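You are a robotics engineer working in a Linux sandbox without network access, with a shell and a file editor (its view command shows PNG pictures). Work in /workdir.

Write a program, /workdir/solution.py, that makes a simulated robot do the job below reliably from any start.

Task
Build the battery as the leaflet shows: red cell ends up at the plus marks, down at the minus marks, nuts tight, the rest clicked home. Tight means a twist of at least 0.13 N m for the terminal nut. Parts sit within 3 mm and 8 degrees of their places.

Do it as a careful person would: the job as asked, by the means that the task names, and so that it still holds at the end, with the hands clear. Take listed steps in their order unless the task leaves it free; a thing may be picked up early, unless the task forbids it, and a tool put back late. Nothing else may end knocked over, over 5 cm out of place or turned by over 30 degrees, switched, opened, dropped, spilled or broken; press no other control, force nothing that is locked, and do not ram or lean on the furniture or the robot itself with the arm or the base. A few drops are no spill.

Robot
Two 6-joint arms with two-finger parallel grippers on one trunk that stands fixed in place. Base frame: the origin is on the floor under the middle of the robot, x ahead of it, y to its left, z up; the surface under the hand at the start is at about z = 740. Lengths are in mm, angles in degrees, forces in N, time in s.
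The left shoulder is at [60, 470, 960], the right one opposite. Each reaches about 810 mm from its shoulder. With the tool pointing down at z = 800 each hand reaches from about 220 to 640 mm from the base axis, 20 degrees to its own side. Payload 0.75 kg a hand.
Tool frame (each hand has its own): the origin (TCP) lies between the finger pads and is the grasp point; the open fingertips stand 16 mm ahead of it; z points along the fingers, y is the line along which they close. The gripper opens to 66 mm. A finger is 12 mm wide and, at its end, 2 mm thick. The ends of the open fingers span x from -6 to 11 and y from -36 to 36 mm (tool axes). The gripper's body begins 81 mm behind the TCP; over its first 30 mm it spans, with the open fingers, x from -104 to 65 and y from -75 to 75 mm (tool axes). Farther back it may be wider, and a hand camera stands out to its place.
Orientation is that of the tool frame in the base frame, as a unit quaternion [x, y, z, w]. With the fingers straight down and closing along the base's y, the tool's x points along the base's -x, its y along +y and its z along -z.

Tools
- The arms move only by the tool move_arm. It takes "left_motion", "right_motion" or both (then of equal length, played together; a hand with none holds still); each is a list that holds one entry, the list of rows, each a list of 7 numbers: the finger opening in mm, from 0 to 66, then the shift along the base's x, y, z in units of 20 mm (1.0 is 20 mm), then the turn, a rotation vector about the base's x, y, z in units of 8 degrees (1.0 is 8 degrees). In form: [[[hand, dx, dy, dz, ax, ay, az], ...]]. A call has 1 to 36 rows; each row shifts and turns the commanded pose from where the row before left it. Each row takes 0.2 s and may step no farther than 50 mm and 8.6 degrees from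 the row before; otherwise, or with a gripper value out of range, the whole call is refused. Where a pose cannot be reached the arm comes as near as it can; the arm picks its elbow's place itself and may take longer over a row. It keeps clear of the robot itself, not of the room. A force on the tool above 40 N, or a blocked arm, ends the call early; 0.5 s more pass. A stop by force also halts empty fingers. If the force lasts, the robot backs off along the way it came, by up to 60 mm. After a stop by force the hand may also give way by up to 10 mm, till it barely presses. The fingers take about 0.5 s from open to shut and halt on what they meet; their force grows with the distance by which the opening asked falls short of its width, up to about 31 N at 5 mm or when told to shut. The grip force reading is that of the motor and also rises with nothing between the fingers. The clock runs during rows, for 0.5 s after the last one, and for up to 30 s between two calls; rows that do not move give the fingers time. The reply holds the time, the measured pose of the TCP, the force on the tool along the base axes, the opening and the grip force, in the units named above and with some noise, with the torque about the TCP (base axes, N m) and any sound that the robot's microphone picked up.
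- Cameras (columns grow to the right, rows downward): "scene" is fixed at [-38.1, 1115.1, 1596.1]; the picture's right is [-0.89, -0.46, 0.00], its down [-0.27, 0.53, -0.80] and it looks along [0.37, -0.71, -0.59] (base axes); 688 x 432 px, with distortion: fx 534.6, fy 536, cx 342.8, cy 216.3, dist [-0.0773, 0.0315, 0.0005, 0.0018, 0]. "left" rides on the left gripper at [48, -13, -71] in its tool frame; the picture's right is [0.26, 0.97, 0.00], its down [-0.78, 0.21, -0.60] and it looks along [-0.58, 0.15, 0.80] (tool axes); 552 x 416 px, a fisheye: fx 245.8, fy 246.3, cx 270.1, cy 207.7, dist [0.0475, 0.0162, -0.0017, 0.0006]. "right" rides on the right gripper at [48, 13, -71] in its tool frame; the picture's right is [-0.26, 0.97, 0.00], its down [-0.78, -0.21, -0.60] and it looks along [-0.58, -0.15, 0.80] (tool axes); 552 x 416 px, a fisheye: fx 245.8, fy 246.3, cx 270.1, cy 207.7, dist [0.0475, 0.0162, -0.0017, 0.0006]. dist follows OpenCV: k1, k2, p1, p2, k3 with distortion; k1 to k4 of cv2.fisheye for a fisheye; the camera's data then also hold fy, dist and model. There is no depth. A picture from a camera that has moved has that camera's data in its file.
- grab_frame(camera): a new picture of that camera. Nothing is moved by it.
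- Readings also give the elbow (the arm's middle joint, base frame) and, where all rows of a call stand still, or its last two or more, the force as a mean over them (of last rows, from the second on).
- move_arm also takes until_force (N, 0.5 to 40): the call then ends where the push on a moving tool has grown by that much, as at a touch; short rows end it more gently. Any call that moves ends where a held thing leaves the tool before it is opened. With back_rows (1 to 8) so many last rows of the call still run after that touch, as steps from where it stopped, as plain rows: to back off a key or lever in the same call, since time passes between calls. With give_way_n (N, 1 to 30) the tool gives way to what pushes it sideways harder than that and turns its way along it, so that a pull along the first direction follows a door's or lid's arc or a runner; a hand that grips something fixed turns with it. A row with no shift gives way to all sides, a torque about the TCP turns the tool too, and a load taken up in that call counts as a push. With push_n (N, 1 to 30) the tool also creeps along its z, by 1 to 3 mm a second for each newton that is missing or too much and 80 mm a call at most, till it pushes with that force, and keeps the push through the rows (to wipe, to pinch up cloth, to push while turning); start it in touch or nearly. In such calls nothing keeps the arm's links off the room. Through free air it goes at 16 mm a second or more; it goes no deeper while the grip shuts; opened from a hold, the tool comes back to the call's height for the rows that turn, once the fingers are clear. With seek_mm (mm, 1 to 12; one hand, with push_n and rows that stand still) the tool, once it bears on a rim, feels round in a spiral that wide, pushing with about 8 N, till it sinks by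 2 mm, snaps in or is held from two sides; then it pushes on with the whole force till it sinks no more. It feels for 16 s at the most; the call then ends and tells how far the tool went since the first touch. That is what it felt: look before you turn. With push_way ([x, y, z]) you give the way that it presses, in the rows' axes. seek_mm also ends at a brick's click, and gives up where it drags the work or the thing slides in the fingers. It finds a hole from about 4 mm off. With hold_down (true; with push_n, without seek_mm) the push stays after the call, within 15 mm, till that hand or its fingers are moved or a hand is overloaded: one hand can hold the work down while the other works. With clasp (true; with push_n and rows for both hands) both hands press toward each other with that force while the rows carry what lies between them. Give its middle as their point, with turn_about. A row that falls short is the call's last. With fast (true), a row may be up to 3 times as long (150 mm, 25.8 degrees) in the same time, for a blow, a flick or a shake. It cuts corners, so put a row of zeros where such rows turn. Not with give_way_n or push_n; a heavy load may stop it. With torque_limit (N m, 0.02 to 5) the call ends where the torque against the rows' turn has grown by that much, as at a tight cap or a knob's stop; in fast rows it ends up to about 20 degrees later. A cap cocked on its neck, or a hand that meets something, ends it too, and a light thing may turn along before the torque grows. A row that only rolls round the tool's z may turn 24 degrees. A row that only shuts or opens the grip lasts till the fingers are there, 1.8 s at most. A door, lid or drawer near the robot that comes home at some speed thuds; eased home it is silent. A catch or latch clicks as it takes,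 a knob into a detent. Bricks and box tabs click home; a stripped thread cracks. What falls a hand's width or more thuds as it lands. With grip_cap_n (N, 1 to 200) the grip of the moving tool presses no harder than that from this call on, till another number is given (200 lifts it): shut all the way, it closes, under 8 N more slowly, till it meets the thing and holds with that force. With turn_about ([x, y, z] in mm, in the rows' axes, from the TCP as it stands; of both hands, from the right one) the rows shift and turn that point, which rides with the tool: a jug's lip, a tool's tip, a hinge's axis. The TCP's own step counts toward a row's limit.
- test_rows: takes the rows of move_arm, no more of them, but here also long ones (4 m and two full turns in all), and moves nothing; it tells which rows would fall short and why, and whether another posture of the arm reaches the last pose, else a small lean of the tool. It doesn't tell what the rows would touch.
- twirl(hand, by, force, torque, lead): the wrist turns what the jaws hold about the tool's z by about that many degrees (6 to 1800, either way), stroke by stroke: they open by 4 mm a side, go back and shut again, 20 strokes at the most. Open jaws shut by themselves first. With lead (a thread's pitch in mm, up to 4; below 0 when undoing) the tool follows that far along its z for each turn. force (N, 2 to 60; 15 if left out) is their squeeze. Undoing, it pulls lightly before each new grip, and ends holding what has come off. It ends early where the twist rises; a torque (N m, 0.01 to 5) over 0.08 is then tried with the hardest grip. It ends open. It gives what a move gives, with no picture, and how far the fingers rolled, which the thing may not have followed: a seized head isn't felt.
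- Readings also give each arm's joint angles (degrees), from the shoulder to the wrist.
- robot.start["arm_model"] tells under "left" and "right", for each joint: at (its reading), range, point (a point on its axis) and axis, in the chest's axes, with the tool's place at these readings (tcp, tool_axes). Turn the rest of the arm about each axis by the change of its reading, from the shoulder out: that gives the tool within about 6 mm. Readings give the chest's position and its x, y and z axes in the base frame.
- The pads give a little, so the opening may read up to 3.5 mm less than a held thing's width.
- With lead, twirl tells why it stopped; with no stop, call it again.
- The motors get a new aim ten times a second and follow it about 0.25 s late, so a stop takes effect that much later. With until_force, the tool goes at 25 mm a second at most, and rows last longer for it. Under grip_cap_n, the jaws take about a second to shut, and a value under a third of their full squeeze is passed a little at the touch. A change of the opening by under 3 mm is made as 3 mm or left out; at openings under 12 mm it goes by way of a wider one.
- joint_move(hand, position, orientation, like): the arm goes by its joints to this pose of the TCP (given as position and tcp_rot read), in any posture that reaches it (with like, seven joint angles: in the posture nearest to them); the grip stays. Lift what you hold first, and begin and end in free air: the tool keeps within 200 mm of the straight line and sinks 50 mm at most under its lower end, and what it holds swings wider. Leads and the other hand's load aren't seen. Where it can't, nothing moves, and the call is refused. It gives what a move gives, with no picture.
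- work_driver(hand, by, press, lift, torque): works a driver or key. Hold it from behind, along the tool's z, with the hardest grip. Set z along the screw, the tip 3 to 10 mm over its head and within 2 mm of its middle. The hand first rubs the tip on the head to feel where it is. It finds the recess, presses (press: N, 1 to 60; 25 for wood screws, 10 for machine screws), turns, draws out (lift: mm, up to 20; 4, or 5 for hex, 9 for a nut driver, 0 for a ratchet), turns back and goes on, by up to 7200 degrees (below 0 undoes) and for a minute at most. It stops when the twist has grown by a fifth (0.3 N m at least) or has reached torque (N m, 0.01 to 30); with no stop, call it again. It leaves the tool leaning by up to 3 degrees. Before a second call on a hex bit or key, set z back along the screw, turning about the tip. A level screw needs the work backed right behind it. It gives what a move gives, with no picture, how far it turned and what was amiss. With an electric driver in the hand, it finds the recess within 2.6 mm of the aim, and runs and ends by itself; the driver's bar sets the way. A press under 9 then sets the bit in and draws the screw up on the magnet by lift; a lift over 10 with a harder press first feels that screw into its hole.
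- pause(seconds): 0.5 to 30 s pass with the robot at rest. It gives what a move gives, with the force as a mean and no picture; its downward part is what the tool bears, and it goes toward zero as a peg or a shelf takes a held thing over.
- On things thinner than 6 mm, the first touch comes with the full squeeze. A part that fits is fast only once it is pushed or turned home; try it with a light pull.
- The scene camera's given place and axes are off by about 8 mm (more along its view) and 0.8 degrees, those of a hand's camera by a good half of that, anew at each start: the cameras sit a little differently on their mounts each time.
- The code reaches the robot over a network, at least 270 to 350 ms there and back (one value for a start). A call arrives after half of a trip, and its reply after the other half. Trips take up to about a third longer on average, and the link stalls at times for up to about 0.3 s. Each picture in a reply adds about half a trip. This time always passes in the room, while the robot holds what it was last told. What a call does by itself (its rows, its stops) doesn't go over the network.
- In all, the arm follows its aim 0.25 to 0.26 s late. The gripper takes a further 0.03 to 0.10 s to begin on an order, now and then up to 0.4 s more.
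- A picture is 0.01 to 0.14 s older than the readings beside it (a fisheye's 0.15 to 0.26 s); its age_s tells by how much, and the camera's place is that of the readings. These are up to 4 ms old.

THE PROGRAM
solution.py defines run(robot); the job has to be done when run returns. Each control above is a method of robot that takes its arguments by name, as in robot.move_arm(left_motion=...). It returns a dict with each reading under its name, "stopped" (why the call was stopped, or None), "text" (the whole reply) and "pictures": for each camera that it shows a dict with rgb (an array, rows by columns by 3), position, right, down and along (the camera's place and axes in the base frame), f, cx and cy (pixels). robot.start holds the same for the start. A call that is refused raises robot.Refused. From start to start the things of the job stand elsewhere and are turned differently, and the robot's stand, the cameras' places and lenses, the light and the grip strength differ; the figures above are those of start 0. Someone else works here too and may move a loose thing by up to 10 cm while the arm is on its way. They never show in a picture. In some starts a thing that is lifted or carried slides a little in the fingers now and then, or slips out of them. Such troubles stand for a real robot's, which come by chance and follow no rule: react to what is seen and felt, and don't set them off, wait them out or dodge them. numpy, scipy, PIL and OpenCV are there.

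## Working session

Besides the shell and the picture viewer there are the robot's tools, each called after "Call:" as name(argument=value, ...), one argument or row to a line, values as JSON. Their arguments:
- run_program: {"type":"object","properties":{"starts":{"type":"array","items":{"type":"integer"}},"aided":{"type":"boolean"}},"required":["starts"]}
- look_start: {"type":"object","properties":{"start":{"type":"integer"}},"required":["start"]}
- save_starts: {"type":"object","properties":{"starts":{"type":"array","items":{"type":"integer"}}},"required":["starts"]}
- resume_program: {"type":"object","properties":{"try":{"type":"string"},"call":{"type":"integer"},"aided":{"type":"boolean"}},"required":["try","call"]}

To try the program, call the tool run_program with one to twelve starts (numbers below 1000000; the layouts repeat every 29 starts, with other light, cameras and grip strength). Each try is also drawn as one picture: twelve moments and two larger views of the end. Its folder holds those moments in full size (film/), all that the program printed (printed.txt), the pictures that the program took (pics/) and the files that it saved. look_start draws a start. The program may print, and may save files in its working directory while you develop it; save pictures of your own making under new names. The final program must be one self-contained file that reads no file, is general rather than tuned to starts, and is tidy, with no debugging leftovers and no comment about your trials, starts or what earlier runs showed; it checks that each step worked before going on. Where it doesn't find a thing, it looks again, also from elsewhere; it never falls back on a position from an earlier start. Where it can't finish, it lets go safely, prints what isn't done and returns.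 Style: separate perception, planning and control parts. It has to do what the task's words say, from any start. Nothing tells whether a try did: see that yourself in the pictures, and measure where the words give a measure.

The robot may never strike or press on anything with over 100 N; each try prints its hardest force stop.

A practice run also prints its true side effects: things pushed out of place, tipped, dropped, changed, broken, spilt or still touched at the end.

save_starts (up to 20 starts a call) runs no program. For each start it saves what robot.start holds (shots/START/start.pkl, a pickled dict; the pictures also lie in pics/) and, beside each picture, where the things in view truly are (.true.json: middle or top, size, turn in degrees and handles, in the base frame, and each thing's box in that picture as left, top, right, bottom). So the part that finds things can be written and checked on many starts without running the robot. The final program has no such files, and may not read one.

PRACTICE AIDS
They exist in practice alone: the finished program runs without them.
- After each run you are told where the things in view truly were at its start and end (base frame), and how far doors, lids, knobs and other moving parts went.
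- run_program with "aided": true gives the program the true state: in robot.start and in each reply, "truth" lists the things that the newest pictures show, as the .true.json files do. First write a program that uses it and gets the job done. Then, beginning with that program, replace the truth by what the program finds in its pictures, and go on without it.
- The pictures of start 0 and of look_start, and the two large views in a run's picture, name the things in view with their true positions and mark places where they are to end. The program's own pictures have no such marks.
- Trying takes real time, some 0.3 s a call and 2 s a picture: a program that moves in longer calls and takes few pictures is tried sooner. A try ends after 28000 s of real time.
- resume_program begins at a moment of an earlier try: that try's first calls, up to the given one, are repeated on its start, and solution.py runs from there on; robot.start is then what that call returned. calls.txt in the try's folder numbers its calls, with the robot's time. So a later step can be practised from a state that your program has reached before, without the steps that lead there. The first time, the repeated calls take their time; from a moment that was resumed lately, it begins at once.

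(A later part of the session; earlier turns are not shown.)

```bash
cd /workdir; cat src/45_survey.py src/80_job.py
```

```text
# ======================================================================================
# PERCEPTION 5: what lies where on the table, and where there is room
# ======================================================================================

TABLE_X, TABLE_Y = (185.0, 800.0), (-640.0, 680.0)
TALLEST = 105
# Nothing of a colour stands higher than this above the table
COLOUR_HEIGHTS = {"teal": 76, "red": 76, "green": 46, "yellow": 38, "blue": 33, "orange": 26, "white": 16, "mat": 0}
Blob = collections.namedtuple("Blob", "colour pixel size on_mat whole")


class Glance:
    """What is kept of a picture: its coloured blobs and, for each pixel, how high the thing there can be."""

    def __init__(self, view, known=()):
        masks = {colour: (likeness(view.hsv, colour) > 0.5).astype(np.uint8) for colour in [*COLOUR_HEIGHTS, "slate"]}
        heights = np.full(view.rgb.shape[:2], TALLEST, np.uint8)
        for colour, height in COLOUR_HEIGHTS.items():
            heights[masks[colour] > 0] = height
        self.heights = cv2.dilate(cv2.medianBlur(heights, 5), np.ones((3, 3), np.uint8))
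        hidden = cv2.morphologyEx((view.hsv[2] < 0.24).astype(np.uint8), cv2.MORPH_OPEN, np.ones((13, 13), np.uint8))
        self.blobs = [blob for colour, mask in masks.items() if colour not in ("white", "mat")
                      for blob in self.find_blobs(colour, mask, masks["mat"], hidden)]
        if self.blobs and known:
            floor = view.on_level([blob.pixel for blob in self.blobs], TABLE)
            behind = np.any([solid.hides(view.eye[:3, 3], floor, 4) for solid in known], 0)
            self.blobs = list(itertools.compress(self.blobs, ~behind))
        self.view = view.without_picture()

    @staticmethod
    def find_blobs(colour, mask, mat, hidden):
        if colour == "slate":
            mask = cv2.morphologyEx(mask, cv2.MORPH_OPEN, np.ones((2, 2), np.uint8))
        joined = cv2.morphologyEx(mask, cv2.MORPH_CLOSE, np.ones((5, 5) if colour == "slate" else (3, 3), np.uint8))
        count, labels, stats, middles = cv2.connectedComponentsWithStats(joined)
        for label in range(1, count):
            x, y, w, h, size = stats[label]
            if size >= 14:
                window = np.s_[max(y - 6, 0):y + h + 6, max(x - 6, 0):x + w + 6]
                blob = (labels[window] == label).astype(np.uint8)
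                rim = cv2.dilate(blob, np.ones((11, 11), np.uint8)) > blob
                cut = min(x, y) < 2 or x + w > mask.shape[1] - 2 or y + h > mask.shape[0] - 2
                yield Blob(colour, middles[label], size, mat[window][rim].mean() > 0.1,
                           not cut and hidden[window][rim].mean() < 0.06)

    def shows_free(self, points):
        pixels = self.view.project(points)
        columns, rows = np.clip(np.round(pixels).astype(int), 0, self.view.size - 1).T
        return self.view.inside(pixels) & (points[:, 2] - TABLE > self.heights[rows, columns])

    def spots(self, mark):
        """Each blob that suits a mark, with its place and the uncertainty of that."""
        for blob in self.blobs:
            if blob.colour == mark.colour:
                at = self.view.on_level([blob.pixel], TABLE + mark.height)[0]
                ray = at - self.view.eye[:3, 3]
                area = blob.size * (norm(ray) / self.view.focal[0])**2
                if (TABLE_X[0] < at[0] < TABLE_X[1] and TABLE_Y[0] < at[1] < TABLE_Y[1] and -ray[2] > 0.45 * norm(ray)
                        and mark.least * (1 if blob.whole else 0.4) < area < mark.most):
                    yield blob, at, (4 + 0.02 * norm(ray)**2 / -ray[2] + 0.1 * math.sqrt(area)) * (2 - blob.whole)


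class Table:
    """All glances at the table so far."""

    def __init__(self):
        self.glances = []

    def free(self, points):
        """Which points some picture shows to be in free air."""
        free = points[:, 2] - TABLE > TALLEST
        for glance in reversed(self.glances):
            if free.all():
                break
            free[~free] = glance.shows_free(points[~free])
        return free

    def candidates(self, kind):
        """Places where such a part seems to lie, with how well the pictures agree on each, best first."""
        found = []
        for rank, mark in enumerate(kind.marks):
            spots = sorted(((spread, index, blob, at) for index, glance in enumerate(self.glances)
                            for blob, at, spread in glance.spots(mark)), key=lambda spot: spot[0])
            while spots:
                near = [norm(at - spots[0][3]) < spots[0][0] + spread for spread, _, _, at in spots]
                group = list(itertools.compress(spots, near))
                spots = [spot for spot, taken in zip(spots, near) if not taken]
                at = np.average([spot[3] for spot in group], 0, [spot[0]**-2 for spot in group])
                seen = {spot[1] for spot in group}
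                against = [index for index, glance in enumerate(self.glances)
                           if index not in seen and glance.shows_free(at[None] - mark.height * 0.4 * EZ)[0]]
                votes = min(len(seen), 3) + any(spot[2].on_mat for spot in group) - 1.5 * rank
                found.append((votes - min(len(against), 3), at))
        return sorted(found, key=lambda candidate: -candidate[0])

    def forget(self, kind, at, radius):
        for glance, mark in itertools.product(self.glances, kind.marks):
            gone = [id(blob) for blob, place, spread in glance.spots(mark) if norm((place - at)[:2]) < radius + spread]
            glance.blobs = [blob for blob in glance.blobs if id(blob) not in gone]


# ======================================================================================
# CONTROL 5: the job, step by step
# ======================================================================================

MOST_TRIES = 7


class Job:
    def __init__(self, robot):
        self.hands = Hands(robot)
        self.scene, self.arms = self.hands.scene, self.hands.arms
        self.surveys, self.used_spots = 0, []
        self.set_in, self.tight = False, False

    def build(self):
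        self.insist(self.get_ready)
        self.insist(self.place_housing)
        checkpoint("placed")
        for seat in SEATS:
            self.build_in(seat)
            checkpoint(seat.name)

    def build_in(self, seat):
        self.set_in, self.tight, self.hands.rig.clicked, self.used_spots = False, False, False, []
        self.insist(self.complete, seat)
        self.scene.fitted.append(seat)

    def insist(self, step, *arguments):
        """Tries a step until it works, each time with the hands up and a true picture of the table."""
        for _ in range(MOST_TRIES):
            try:
                for arm in self.arms.values():
                    self.hands.check_load(arm)
                    self.hands.rise(arm)
                    if not arm.parked:
                        arm.sync()
                    if arm.load:
                        self.hands.check_hold(arm)
                if self.surveys and not self.hands.table_known:
                    self.survey()
                return step(*arguments)
            except (Trouble, ValueError) as trouble:
                print(f"Once more: {trouble}.")
                trace_trouble(trouble)
        raise Trouble("a step failed again and again")

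    def stand_back(self):
        """Puts down what the hands hold and takes them clear."""
        for arm in sorted(self.arms.values(), key=lambda arm: arm.parked):
            for put_away in (self.set_aside, self.set_aside, self.hands.put_down_anywhere):
                with contextlib.suppress(Trouble, ValueError):
                    self.hands.rise(arm)
                    if arm.load:
                        put_away(arm)
                    self.hands.park(arm)

    # ---- finding things

    def get_ready(self):
        for arm in (self.arms["right"], self.arms["left"]):
            self.hands.park(arm)
            if not any(arm.find_camera() for _ in range(3)):
                print(f"The {arm.side} fingers do not show clearly; the camera's given place is used.")
        self.survey()
        self.calibrate(3)
        checkpoint("ready")

    def survey(self):
        """Maps the table anew, each time from other angles, and makes sure of the housing."""
        hands, twist = self.hands, (0, 70, -70)[self.surveys % 3]
        self.surveys += 1
        self.scene.table, self.scene.laid = Table(), []
        for arm in self.arms.values():
            hands.survey(arm, twist)
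        if not hands.housing_known or not hands.calibrate(hands.nearest_arm(self.scene.housing[:3, 3]), 2):
            self.find_housing()
        hands.table_known = True

    def calibrate(self, count):
        for arm in sorted(self.arms.values(), key=lambda arm: arm.parked):
            self.hands.calibrate(arm, count)

    def find_housing(self):
        hands = self.hands
        for _, spot in self.scene.table.candidates(HOUSING)[:4]:
            arm = hands.nearest_arm(spot)
            view = hands.look_at(arm, spot, distance=220)
            fit = find_part(view, HOUSING, spot, 45)
            trace_fit("look", HOUSING, fit, view)
            if fit.good(0.5, 60):
                self.scene.calibration.put_housing(fit.pose)
                hands.learn_from(arm, fit)
                hands.housing_known = True
                return
        raise Trouble("the housing was not found")

    def spots_of(self, kind):
        """The places where parts of a kind seem to lie loose, with their votes."""
        housing = footprint(self.scene.housing, 5)
        return [(votes, at) for votes, at in self.scene.table.candidates(kind) if housing.distance(at[None])[0] > 0]

    def loose_parts(self):
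        """The likeliest places of the parts that are still to be fitted."""
        parts = []
        for kind in LOOSE_KINDS:
            wanted = sum(seat.kind is kind for seat in SEATS if seat not in self.scene.fitted)
            parts += [(kind, at) for votes, at in self.spots_of(kind)[:wanted + 1] if votes > 1.5]
        return parts

    # ---- step 1: the housing goes where both arms can work on it

    def place_housing(self):
        hands, scene = self.hands, self.scene
        for arm in self.arms.values():
            if arm.load:
                self.set_aside(arm)
                self.calibrate(1)
        for _ in range(6):
            loose = self.loose_parts()
            sides = {kind: "left" if at[1] > 0 else "right" for kind, at in reversed(loose) if kind is not CELL}
            room = Room(scene.table, scene.laid_solids(), [footprint(scene.housing, 0)], hands.failed)
            plan = FloorPlan(room, [(at, kind.radius + 22) for kind, at in loose if kind is not BOARD])
            sites = building_sites(plan, loose, sides)
            trace("here", reach_cost(scene.housing, sides), "sites", len(sites), [(round(c), f[:2, 3], round(heading(f[:3, 0])), [k.name for k, _ in w]) for c, f, w in sites[:2]])
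            if not sites or reach_cost(scene.housing, sides) < sites[0].cost + MOVE_COST:
                return
            self.move_housing(sites, room)

    def move_housing(self, sites, room):
        """Takes the housing to one of the sites, or first clears that site."""
        hands, scene = self.hands, self.scene
        stance = plan_pick(HOUSING, scene.housing, room, lambda side, hold: best_site(side, hold, sites, room).cost)
        if stance.cost == math.inf:
            hands.table_known = False
            raise Trouble("the housing cannot be taken where it is")
        site = best_site(stance.side, stance.hold, sites, room)
        trace("stance", stance.cost, stance.side, stance.hold.width, stance.tool[:3, 2], "to", site.cost, site.frame[:2, 3], heading(site.frame[:3, 0]))
        for kind, at in site.in_way:
            self.clear_away(kind, at, site.frame)
        if not site.in_way:
            arm, hands.housing_known = self.arms[stance.side], False
            hands.take(HOUSING, Fit(scene.housing, VIEW_SPREAD), stance)
            site = best_site(arm.side, arm.hold, [site for site in sites if not site.in_way], room)
            if site.cost == math.inf:
                raise Trouble("the housing has swung in the fingers")
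            hands.put_down(arm, site.frame @ inverse(arm.load.pose))
            self.calibrate(2)

    def clear_away(self, kind, spot, site):
        arm = self.pick(kind, spot, lambda side, hold: put_down_cost(kind, hold))
        if arm:
            self.set_aside(arm, avoid=[footprint(site, 30)])

    # ---- getting a part into the right hand

    def pick(self, kind, spot, onward):
        """Takes the part that lies at a spot; returns the arm that has it, or None."""
        hands = self.hands
        for _ in range(4):
            fit = hands.locate(kind, spot)
            if fit is None:
                self.scene.table.forget(kind, spot, 0)
                return None
            frame = levelled(kind, fit)
            hands.forget(kind, frame, blobs=False)
            room = hands.room(placed(kind.solids, frame))
            stance = plan_pick(kind, frame, room, onward)
            trace("pick", stance.cost, stance.side, stance.opening, stance.tool[:3, 2] if stance.side else "")
            if stance.cost < math.inf:
                hands.take(kind, fit, stance)
                return self.arms[stance.side]
            push = plan_push(kind, frame, room)
            trace("push", push.cost, push.side, *((carry(push.tools[0], TIP), push.tools[0][:3, 2], carry(push.tools[-1], TIP), push.frames[-1][:3, 3], heading(push.frames[-1][:3, 0])) if push.side else ()))
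            if push.cost == math.inf:
                return None
            hands.push(kind, fit, push)
            spot = carry(push.frames[-1], kind.middle)
        return None

    def set_aside(self, arm, next_holds=(), avoid=()):
        """Puts the load on a free spot."""
        hands, kind = self.hands, arm.load.kind
        room = hands.room()
        plan = FloorPlan(room, avoid=[footprint(self.scene.housing, 25)] * hands.housing_known + list(avoid))
        stance = plan_put_down(arm.side, kind, arm.hold, room, plan, self.used_spots, next_holds)
        trace("aside", stance.cost, stance.tool)
        if stance.cost == math.inf:
            hands.table_known = False
            raise Trouble(f"there is no room to put the {kind.name} down")
        self.used_spots.append(carry(stance.tool @ arm.load.pose, kind.middle))
        hands.put_down(arm, stance.tool)

    def fetch(self, seat, ways):
        """Takes a part for a seat from the table or, if it has fallen there, from the housing."""
        kind = seat.kind
        spots = [carry(frame, kind.middle) for other, frame in reversed(self.scene.laid) if other is kind]
        spots += [at for _, at in self.spots_of(kind)[:6]]
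        arm = next(filter(None, (self.pick(kind, spot, ways.cost) for spot in spots)), None) or self.take_back(seat)
        if arm is None:
            self.hands.table_known = False
            raise Trouble(f"no {kind.name} was found")
        return arm

    def bring(self, seat):
        """Gets a part into a hand that can fit it; returns that hand's stance at the seat."""
        for _ in range(5):
            ways = Ways(seat, self.scene.housing, self.hands.room(), len(self.used_spots))
            arm = self.hands.holder() or self.fetch(seat, ways)
            direct = ways.direct(arm.side, arm.hold)
            if direct.cost < PASS_COST:
                return direct
            passing = ways.passing(arm.side, arm.hold)
            aside = ways.aside(arm.hold)
            trace("ways", direct.cost, passing.cost, aside)
            if direct.cost < min(passing.cost, aside):
                return direct
            if passing.cost < aside:
                self.hands.pass_over(arm, passing)
            else:
                self.set_aside(arm, ways.next_holds(arm.side))
        raise Trouble(f"the {seat.name} cannot be brought to its seat")

    # ---- the other steps: a part goes into its seat

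    def complete(self, seat):
        """Fits a part, or goes on where the last try ended, and checks that it sits right."""
        hands = self.hands
        if hands.holder() or not self.set_in:
            arm = self.fit(seat)
        else:
            arm = hands.nearest_arm(carry(self.scene.housing, seat.pose[:3, 3]))
        height = hands.inspect(arm, seat)
        if self.tight or hands.rig.clicked:
            return
        if height is None or not self.drive_home(seat, height):
            self.set_in = height is not None
            if not self.take_back(seat) and not self.set_in:
                hands.table_known = False
            raise Trouble(f"the {seat.name} did not go home")

    def fit(self, seat):
        """Brings a part, sets it in and, while it is still in the hand, fastens it."""
        fitting = Fitting(self.hands, seat, self.bring(seat))
        fitting.approach()
        fitting.insert()
        self.set_in = True
        if seat.kind is NUT:
            self.screw(seat, fitting.arm, fitting.housing)
        else:
            try:
                if seat.clicks:
                    fitting.push()
            finally:
                fitting.let_go()
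        self.hands.rise(fitting.arm)
        return fitting.arm

    def screw(self, seat, arm, housing):
        Screwing(self.hands, seat, arm, housing).run()
        self.tight = True

    def screw_again(self, seat):
        hands = self.hands
        stance = cheapest(ends[0] for ends in Ways(seat, self.scene.housing, hands.room()).ends.values())
        if stance.cost == math.inf:
            raise Trouble("the nut is out of reach")
        arm = self.arms[stance.side]
        hands.travel(arm, shifted(stance.tool, HOVER * EZ), NUT_OPENING)
        housing = hands.see_housing(arm, arm.look())
        self.screw(seat, arm, self.scene.housing if housing is None else housing)
        hands.rise(arm)

    def drive_home(self, seat, height):
        """Screws or presses a part down that stands so high above its seat; tells whether it is home then."""
        if seat.kind is NUT:
            self.screw_again(seat)
            return self.tight
        if seat.clicks:
            self.hands.press(seat, height, PRESSES)
            return self.hands.rig.clicked
        if height > SEATED:
            height = self.hands.inspect(self.hands.press(seat, height, PUSHES[:1]), seat)
        return height is not None and height <= SEATED

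    def take_back(self, seat):
        """Takes a part that is not home off the housing again; returns the arm that has it, or None."""
        hands, kind = self.hands, seat.kind
        fit = hands.locate_askew(seat)
        if fit is None:
            return None
        if kind is NUT and norm(gap(self.scene.housing @ seat.pose, fit.pose)[0][:2]) < 5:
            self.set_in = True
            return None
        frame, ways = levelled(kind, fit), Ways(seat, self.scene.housing, hands.room())
        stance = plan_pick(kind, frame, hands.room(placed(kind.solids, frame)), ways.cost)
        trace("take back", stance.cost, stance.side)
        if stance.cost == math.inf:
            return None
        hands.take(kind, fit, stance)
        return self.arms[stance.side]


def run(robot):
    job = Job(robot)
    try:
        job.build()
    except Exception as trouble:  # whatever it is, the hands still have to let go safely
        print(f"Giving up: {trouble}.")
    job.stand_back()
    left = [seat.name for seat in SEATS if seat not in job.scene.fitted]
    print("Not done: " + ", ".join(left) + "." if left else "The battery is built.")
```

```bash
cd /workdir; cat src/50_planning.py
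```

```text
# ======================================================================================
# PLANNING 1: holds, stances and routes of the hands
# ======================================================================================

SAFE_HEIGHT = TALLEST + 12
TRUNK_FRONT, TRUNK_TOP, LEAFLET_FOOT = 192.0, 852.0, 710.0
TRUNK = Solid.box((-100, TRUNK_FRONT - 20), (-400, 400), (0, TRUNK_TOP - 20))
MEETING_POINT = np.array([370.0, 0.0, 975.0])
PASS_COST, PUT_DOWN_COST = 5.0, 10.0
JOINT_MARGIN = np.array([4, 2.5, 4, 4, 4, 4])
OTHER = {"left": "right", "right": "left"}

Hold = collections.namedtuple("Hold", "tool width cost")
Stance = collections.namedtuple("Stance", "cost side hold tool opening")
Passing = collections.namedtuple("Passing", "cost frame hold")
Push = collections.namedtuple("Push", "cost side tools frames")
NO_STANCE = Stance(math.inf, None, None, None, None)


def cheapest(options, default=NO_STANCE):
    return min(options, key=lambda option: option.cost, default=default)


def tips_at(point, rot):
    return pose(point - rot @ TIP, rot)


@functools.cache
def holds_of(kind):
    """The tool's poses in a part's frame from which it can take the part."""
    holds = []
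    for pinch in kind.pinches:
        for lean, roll in itertools.product(pinch.leans, (0, 180) if len(kind.twins) == 1 else (0,)):
            rot = turn(pinch.axis * lean) @ turn_onto(EY, pinch.axis) @ DOWN @ turn(EZ * roll)
            tool = tips_at(pinch.point + rot[:, 2] * (4 - 2.5 * abs(math.sin(math.radians(2 * lean)))), rot)
            body = [solid.distance(carry(inverse(tool), kind.corners)).min() for solid in HAND_BODY]
            beside = distance_to(kind.solids, carry(tool, hand_points(round(pinch.width + 14))))
            if min(body) > 6 and beside.min() > 0.04 * kind.radius:
                holds.append(Hold(tool, pinch.width, pinch.cost))
    return holds


def strain(side, tool):
    """How awkward a pose is for an arm; infinite if it cannot take the pose and lift from it."""
    span = max(norm(wrist_of(side, tool) + lift * EZ) for lift in (0, 35))
    if span > LONGEST_SPAN - 3:
        return math.inf
    x, _, z = carry(tool, hand_points(50)).T
    if ((x < TRUNK_FRONT) & (z < TRUNK_TOP)).any():
        return math.inf
    q = joints_for(side, tool)
    if not within_limits(q, JOINT_MARGIN) or q[4] < 12 or span < 200:
        return math.inf
    return (0.05 * max(span - 540, 0) + 0.02 * max(300 - span, 0) + 0.1 * max(30 - q[4], 0)
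            + 0.02 * max(abs(q[3]) - 60, 0) + 0.004 * abs(q[5])
            + 0.15 * max((x - 0.25 * (z - TABLE)).max() - LEAFLET_FOOT, 0))


class Room:
    """Tells how crowded the hand would be: by known solids, and by what the pictures do not show to be free.

    own holds the solids of the part that the hand is after, failed the poses in which it had no luck.
    """

    def __init__(self, table, solids, own=(), failed=()):
        self.table, self.solids, self.own, self.failed = table, list(solids), list(own), list(failed)

    def blocked(self, points):
        unknown = np.flatnonzero(points[:, 2] < TABLE + TALLEST)
        unknown = unknown[distance_to(self.solids + self.own, points[unknown]) > 3]
        blocked = np.zeros(len(points), bool)
        blocked[unknown] = ~self.table.free(points[unknown] + 2 * EZ)
        return blocked

    def crowding(self, tools, opening):
        hand = hand_points(round(opening))
        points = np.concatenate([carry(tool, hand) for tool in tools])
        margin = np.tile(0.06 * (TIP[2] - hand[:, 2]), len(tools))
        clearance = np.minimum(distance_to(self.solids, points), points[:, 2] - TABLE + 2 - 0.5 * margin) - margin
        clearance = clearance.reshape(len(tools), -1).min(1)
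        cost = np.where(clearance < 0, math.inf, 0.7 * np.maximum(3 - clearance, 0))
        possible = np.repeat(clearance >= 0, len(hand))
        blocked = np.zeros(len(points))
        blocked[possible] = self.blocked(points[possible])
        for failed in self.failed:
            cost += [3 * all(norm(off) < 25 for off in gap(failed, tool)) for tool in tools]
        return cost + 0.8 * blocked.reshape(len(tools), -1).sum(1)


def from_above(tool):
    return tool[2, 2] < -0.45 and abs(tool[2, 1]) < 0.45


def best_stance(side, hold, frames, room, spares, cant=0):
    """The best way for an arm to have a hold on a part at one of these poses, its fingers open by a spare.

    With a cant the hand also leans sideways, and the part squares itself as the fingers shut.
    """
    tools = [turned_about(hold.tool, turn(hold.tool[:3, 0] * cant), carry(hold.tool, 10 * EZ))] * len(frames)
    tools = list(filter(from_above, map(np.matmul, frames, tools)))
    costs = np.array([strain(side, tool) + 0.04 * angle_between(tool[:3, 2], -EZ) + hold.cost for tool in tools])
    tools, costs = list(itertools.compress(tools, costs < math.inf)), costs[costs < math.inf]
    options = []
    for rank, spare in enumerate(spares if tools else ()):
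        opening = min(hold.width + spare, OPEN)
        totals = costs + room.crowding(tools, opening) + rank + 0.2 * abs(cant)
        options.append(Stance(totals.min(), side, hold, tools[totals.argmin()], opening))
    return cheapest(options)


def twins_at(kind, frame):
    return [frame @ twin for twin in kind.twins]


def outline_of(kind, frame):
    """Points all over what a part covers of the table."""
    low, high = kind.corners.min(0), kind.corners.max(0)
    spans = [np.linspace(a, b, 2 + int(b - a) // 12) for a, b in zip(low, high)]
    points = carry(frame, list(itertools.product(*spans)))
    return np.unique(np.round(points[:, :2]), axis=0)


def hands_clash(first, second):
    """Whether two hands with these holds on one part come too near each other, open or shut."""
    for (one, other), spare in itertools.product(((first, second), (second, first)), (0, 12)):
        points = carry(inverse(other.tool) @ one.tool, hand_points(round(one.width + spare)))
        if (distance_to(finger_solids(other.width), points).min() < 1.5 or distance_to(HAND_BODY, points).min() < 15):
            return True
    return False


def best_meeting(side, kind, hold, other_hold):
    """The best pose in the air at which the other hand can take a part over, and its hold."""
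    options = []
    for twin in kind.twins[::3] if kind.is_round else kind.twins:
        second = other_hold._replace(tool=twin @ other_hold.tool)
        ways = hold.tool[:3, 2], second.tool[:3, 2]
        if angle_between(*ways) < 115 or hands_clash(hold, second):
            continue
        middle = (hold.tool[:3, 3] + second.tool[:3, 3]) / 2
        for roll in range(0, 360, 30):
            rot = turn(EY * roll) @ turn_onto(ways[0] - ways[1], -SIGN[side] * EY)
            frame = pose(MEETING_POINT - rot @ middle, rot)
            cost = 0.02 * (180 - angle_between(*ways))
            for who, tool in ((side, frame @ hold.tool), (OTHER[side], frame @ second.tool)):
                cost += strain(who, tool) + 3 * max(tool[2, 2], 0) + 0.02 * kind.radius * abs(tool[2, 0])
            options.append(Passing(cost, frame, second))
    return cheapest(options, Passing(math.inf, None, None))


class Ways:
    """The ways on to a seat from a hold: straight there, through the other hand, or by way of the table.

    The last is the dearer, the more often the part has been put down already.
    """

    def __init__(self, seat, housing, room, put_downs=0):
        self.seat, self.room, self.put_downs = seat, room, put_downs
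        self.frames = twins_at(seat.kind, shifted(housing @ seat.pose, seat.release * EZ))
        self.ends = {side: sorted((self.direct(side, hold) for hold in holds_of(seat.kind)), key=lambda end: end.cost)
                     for side in SIDES}

    def direct(self, side, hold):
        lean = angle_between((self.frames[0] @ hold.tool)[:3, 2], -EZ)
        if lean > self.seat.most_lean:
            return NO_STANCE
        stance = best_stance(side, hold, self.frames, self.room, (6,))
        cost = stance.cost + 0.04 * lean
        if self.seat.kind is CELL:
            sight = angle_between(carry(hold.tool, nominal_mount(side)[:3, 3]) - CELL.middle, self.seat.pose[2, :3])
            cost += 0.7 * max(17 - sight, 0)
        return stance._replace(cost=cost)

    def next_holds(self, side):
        """The arms and holds with which the part should be taken again after this arm has put it down."""
        ends = [end for ends in self.ends.values() for end in ends if end.cost < math.inf]
        usable = [end for end in ends if put_down_cost(self.seat.kind, end.hold, -0.6) < math.inf]
        return sorted(usable, key=lambda end: end.cost - 0.5 * (end.side == side))[:6]

    def passing(self, side, hold):
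        options = []
        for end in self.ends[OTHER[side]][:3]:
            if end.cost < math.inf:
                meeting = best_meeting(side, self.seat.kind, hold, end.hold)
                options.append(meeting._replace(cost=meeting.cost + end.cost + PASS_COST))
        return cheapest(options, Passing(math.inf, None, None))

    def aside(self, hold):
        return PUT_DOWN_COST * (1 + self.put_downs) + put_down_cost(self.seat.kind, hold)

    def cost(self, side, hold):
        direct = self.direct(side, hold).cost
        if direct < PASS_COST:
            return direct
        return min(direct, self.passing(side, hold).cost, self.aside(hold))


def fits_over_table(tool, steep=-0.69):
    """Whether the hand can have this pose over the plane z = 0, with its fingers side by side."""
    return tool[2, 2] < steep and abs(tool[2, 1]) < 0.1 and carry(tool, BODY_CORNERS)[:, 2].min() > 6.5


def put_down_cost(kind, hold, steep=-0.69):
    """The cost of the best rest in which a hand with this hold can have a part on the table."""
    costs = (cost for rest, cost in kind.rests for twin in kind.twins if fits_over_table(rest @ twin @ hold.tool, steep))
    return min(costs, default=math.inf)


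def plan_pick(kind, frame, room, onward, cant_sets=((0,), (-5, 5, -10, 10), (-15, 15))):
    """The best stance for taking a part; onward(side, hold) is the cost of what follows."""
    best, onward_costs = NO_STANCE, {}
    for cants in cant_sets:
        if best.cost > PUT_DOWN_COST + 4 * abs(cants[0]) or (kind.is_long and cants[0] > -15):
            stances = [best_stance(side, hold, twins_at(kind, frame), room, (14, 9), cant)
                       for side, hold, cant in itertools.product(SIDES, holds_of(kind), cants)]
            for stance in sorted(stances, key=lambda stance: stance.cost):
                if stance.cost < best.cost:
                    key = stance.side, id(stance.hold)
                    if key not in onward_costs:
                        onward_costs[key] = onward(stance.side, stance.hold)
                    best = cheapest([best, stance._replace(cost=stance.cost + onward_costs[key])])
    return best


def plan_touch(point, room, sides=SIDES):
    """The best stance for the shut fingertips at a point, from above."""
    frames = [flat_pose(point, yaw) for yaw in range(0, 360, 15)]
    holds = [Hold(tips_at(0 * EZ, turn(EY * lean) @ DOWN), 0, 0.05 * abs(lean)) for lean in range(-45, 46, 15)]
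    return cheapest(best_stance(side, hold, frames, room, (0,)) for side in sides for hold in holds)


def slide_step(kind, frame, point, step):
    """The motion of a part while one of its points is pushed by a short step."""
    lever = (point - carry(frame, kind.middle)) * [1, 1, 0]
    spin = np.cross(lever, step) / (0.6 * kind.radius**2 + lever @ lever)
    return shifted(turned_about(pose(), turn(np.degrees(spin)), point), step)


def hooks(kind, frame, way):
    """Places for the shut fingertips that slide a part one way: in one of its holes, or close behind it."""
    if kind is SPACER:
        return carry(frame, [(x - BLOCK_MIDDLE, y, 3) for x, y in HOLES])
    middle = np.array([*carry(frame, kind.middle)[:2], TABLE + min(1.3 * kind.middle[2], 19)])
    solids, across, places = placed(kind.solids, frame), np.cross(EZ, way), []
    for aside in np.linspace(-0.75, 0.75, 15) * kind.radius if kind.is_long else (0,):
        line = middle + across * aside + np.outer(np.arange(-kind.radius - 20, kind.radius), way)
        distances = distance_to(solids, line)
        met = np.argmax(distances < 0)
        broad = distance_to(solids, line[met] + 5 * way + np.outer((-5, 5), across)).max() < 0
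        if broad and distances[met - 16] > 12.5:
            places.append(line[met - 16])
    return places


def pushes_by(side, kind, frame, room):
    """The ways in which an arm can slide a part. The fingertips follow its turn, and straighten up as they come nearer."""
    outward = heading(carry(frame, kind.middle) - SHOULDER[side])
    solids, slack = ([], 7) if kind is SPACER else (placed(kind.solids, frame), 9)
    rots = [turn(EZ * (outward + skew)) @ turn(-EY * lean) @ DOWN @ turn(EZ * roll)
            for lean, skew in [(lean, 0) for lean in (0, 20, 30, 37, 43, 49)] + [(55, -15), (55, 15)]
            for roll in (-90, 0, 90)]
    for way in (bearing(heading(frame[:3, 1]) + angle) for angle in range(0, 360, 30)):
        for place in hooks(kind, frame, way):
            tools = [tips_at(place, rot) for rot in rots if strain(side, tips_at(place, rot)) < math.inf]
            tools = [tool for tool in tools if distance_to(solids, carry(tool, hand_points(0))).min() > 0]
            if not tools:
                continue
            costs = room.crowding(tools, 0) + [strain(side, tool) + 2 * tool[2, 2] for tool in tools]
            start, step = tools[costs.argmin()], slide_step(kind, frame, place + (slack + 6) * way, 10 * way)
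            straighten = turn_vector(turn_onto(start[:3, 2], -EZ))
            motions = list(itertools.accumulate([pose()] + [step] * 19, np.matmul))
            for rate in (0, 0.04):
                path = [tips_at(carry(motion, place + slack * way), turn(rate * k * straighten) @ start[:3, :3])
                        for k, motion in enumerate(motions)]
                strains = np.maximum.accumulate([strain(side, tool) for tool in path[3::2]])
                for count, worst in zip(range(4, 21, 2), strains):
                    frames = [motion @ frame for motion in motions[:count]]
                    yield Push(costs.min() + worst + 0.15 * count - 10 * rate, side, [start] + path[:count], frames)


def remoteness(kind, frame):
    """By how much an arm has to reach beyond its ease for the nearest hold on a part."""
    tools = [twin @ hold.tool for twin in twins_at(kind, frame)[::1 + kind.is_round] for hold in holds_of(kind)]
    tools = [tool for tool in tools if fits_over_table(shifted(tool, -TABLE * EZ), -0.6)]
    wrists = [(wrist_of(side, tool), tool[:3, 1]) for tool in tools for side in SIDES]
    reaches = [norm(wrist[:2]) - 0.3 * wrist[2] - 25 * abs(unit(wrist) @ closing) for wrist, closing in wrists]
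    return max(min(reaches, default=0) - 575, 0)


def plan_push(kind, frame, room, ahead=1):
    """How to slide a part that cannot be taken to where it can, looking so many more pushes ahead."""
    def with_room(push):
        swept = np.insert(np.vstack([outline_of(kind, each) for each in push.frames[1::2]]), 2, TABLE + 2, 1)
        blocked = room.blocked(swept) & (distance_to(room.own, swept) > 18) | (distance_to(room.solids, swept) < 5)
        return push._replace(cost=push.cost + 2 * blocked.sum() + room.crowding(push.tools[2::2], 0).max())

    def guess(push):
        return push.cost + 0.3 * remoteness(kind, push.frames[-1])

    def with_sequel(push):
        after = push.frames[-1]
        there = Room(room.table, room.solids, room.own + placed(kind.solids, after))
        left = remoteness(kind, after)
        nearer = left < remoteness(kind, frame) - 20
        sequel = min(plan_pick(kind, after, there, lambda *_: 0).cost, 20 if nearer else math.inf) + 0.5 * left
        if left and ahead:
            sequel = min(sequel, plan_push(kind, after, there, ahead - 1).cost)
        return push._replace(cost=push.cost + sequel)

    pushes = [push for side in SIDES for push in pushes_by(side, kind, frame, room) if push.cost < math.inf]
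    by_way = {}
    for push in sorted(map(with_room, sorted(pushes, key=guess)[:100 + 200 * ahead]), key=guess):
        by_way.setdefault(round(heading(gap(*push.tools[:2])[0])), push)
    best = cheapest(map(with_sequel, list(by_way.values())[:2 + 6 * ahead]), Push(math.inf, None, [], []))
    return best._replace(tools=best.tools[:12], frames=best.frames[:11])


def raised(side, tool, outline):
    """The pose lifted until the hand and its load clear everything on the table."""
    return within_reach(side, shifted(tool, max(TABLE + SAFE_HEIGHT - carry(tool, outline)[:, 2].min(), 0) * EZ))


def plan_route(side, q, target, outline):
    """Joint angles up to the safe height, across and straight down to a pose."""
    start, path = forward(side, q), [q]
    if raised(side, start, outline)[2, 3] > start[2, 3] + 3:
        path += straight_path(side, q, raised(side, start, outline), 25)
    above = raised(side, target, outline)
    for q in joint_path(side, path[-1], joints_for(side, above)):
        path.append(joints_for(side, raised(side, forward(side, q), outline), q))
    if above[2, 3] > target[2, 3] + 0.5:
        path += straight_path(side, path[-1], target, 25)
    return path[1:]


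def plan_view(side, mount, q, target, outline, solids, before, distance):
    """A safe pose from which the hand's camera sees a point past the solids, unlike the camera's poses before."""
    options, around = [], target + grid(20, 20 * EX, 20 * EY)
    solids = [solid for solid in solids + [TRUNK] if solid.distance(target) > 12]
    for lean, roll, slant in itertools.product((0, 15, 30, 45), range(0, 360, 45), (18, 28)):
        rot = turn(EZ * heading(target - SHOULDER[side])) @ turn(-EY * lean) @ DOWN @ turn(EZ * roll)
        ray = rot @ turn(-EY * slant) @ unit([0, 0.1 * SIGN[side], 1])
        if ray[2] > -0.5:
            continue
        tool = pose(target - ray * distance - rot @ mount[:3, 3], rot)
        back = max(TABLE + SAFE_HEIGHT - carry(tool, outline)[:, 2].min(), 0) / -ray[2]
        tool = shifted(tool, -ray * back)
        cost = (0.3 * strain(side, tool) + 0.02 * back + 0.05 * max(angle_between(ray, -EZ) - 22, 0) + 0.01 * lean
                + 0.004 * np.abs(joints_for(side, tool) - q).max() + 0.02 * slant)
        if cost < math.inf:
            cost += 8 * np.mean(np.any([solid.hides(carry(tool, mount[:3, 3]), around, 0) for solid in solids], 0))
        for eye in before:
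            cost += 0.1 * max(35 - angle_between(ray, target - eye[:3, 3]), 0)
            cost += 0.03 * max(70 - norm(gap(eye, tool @ mount)[1]), 0)
        options.append(Stance(cost, side, None, tool, OPEN))
    return cheapest(options)
```

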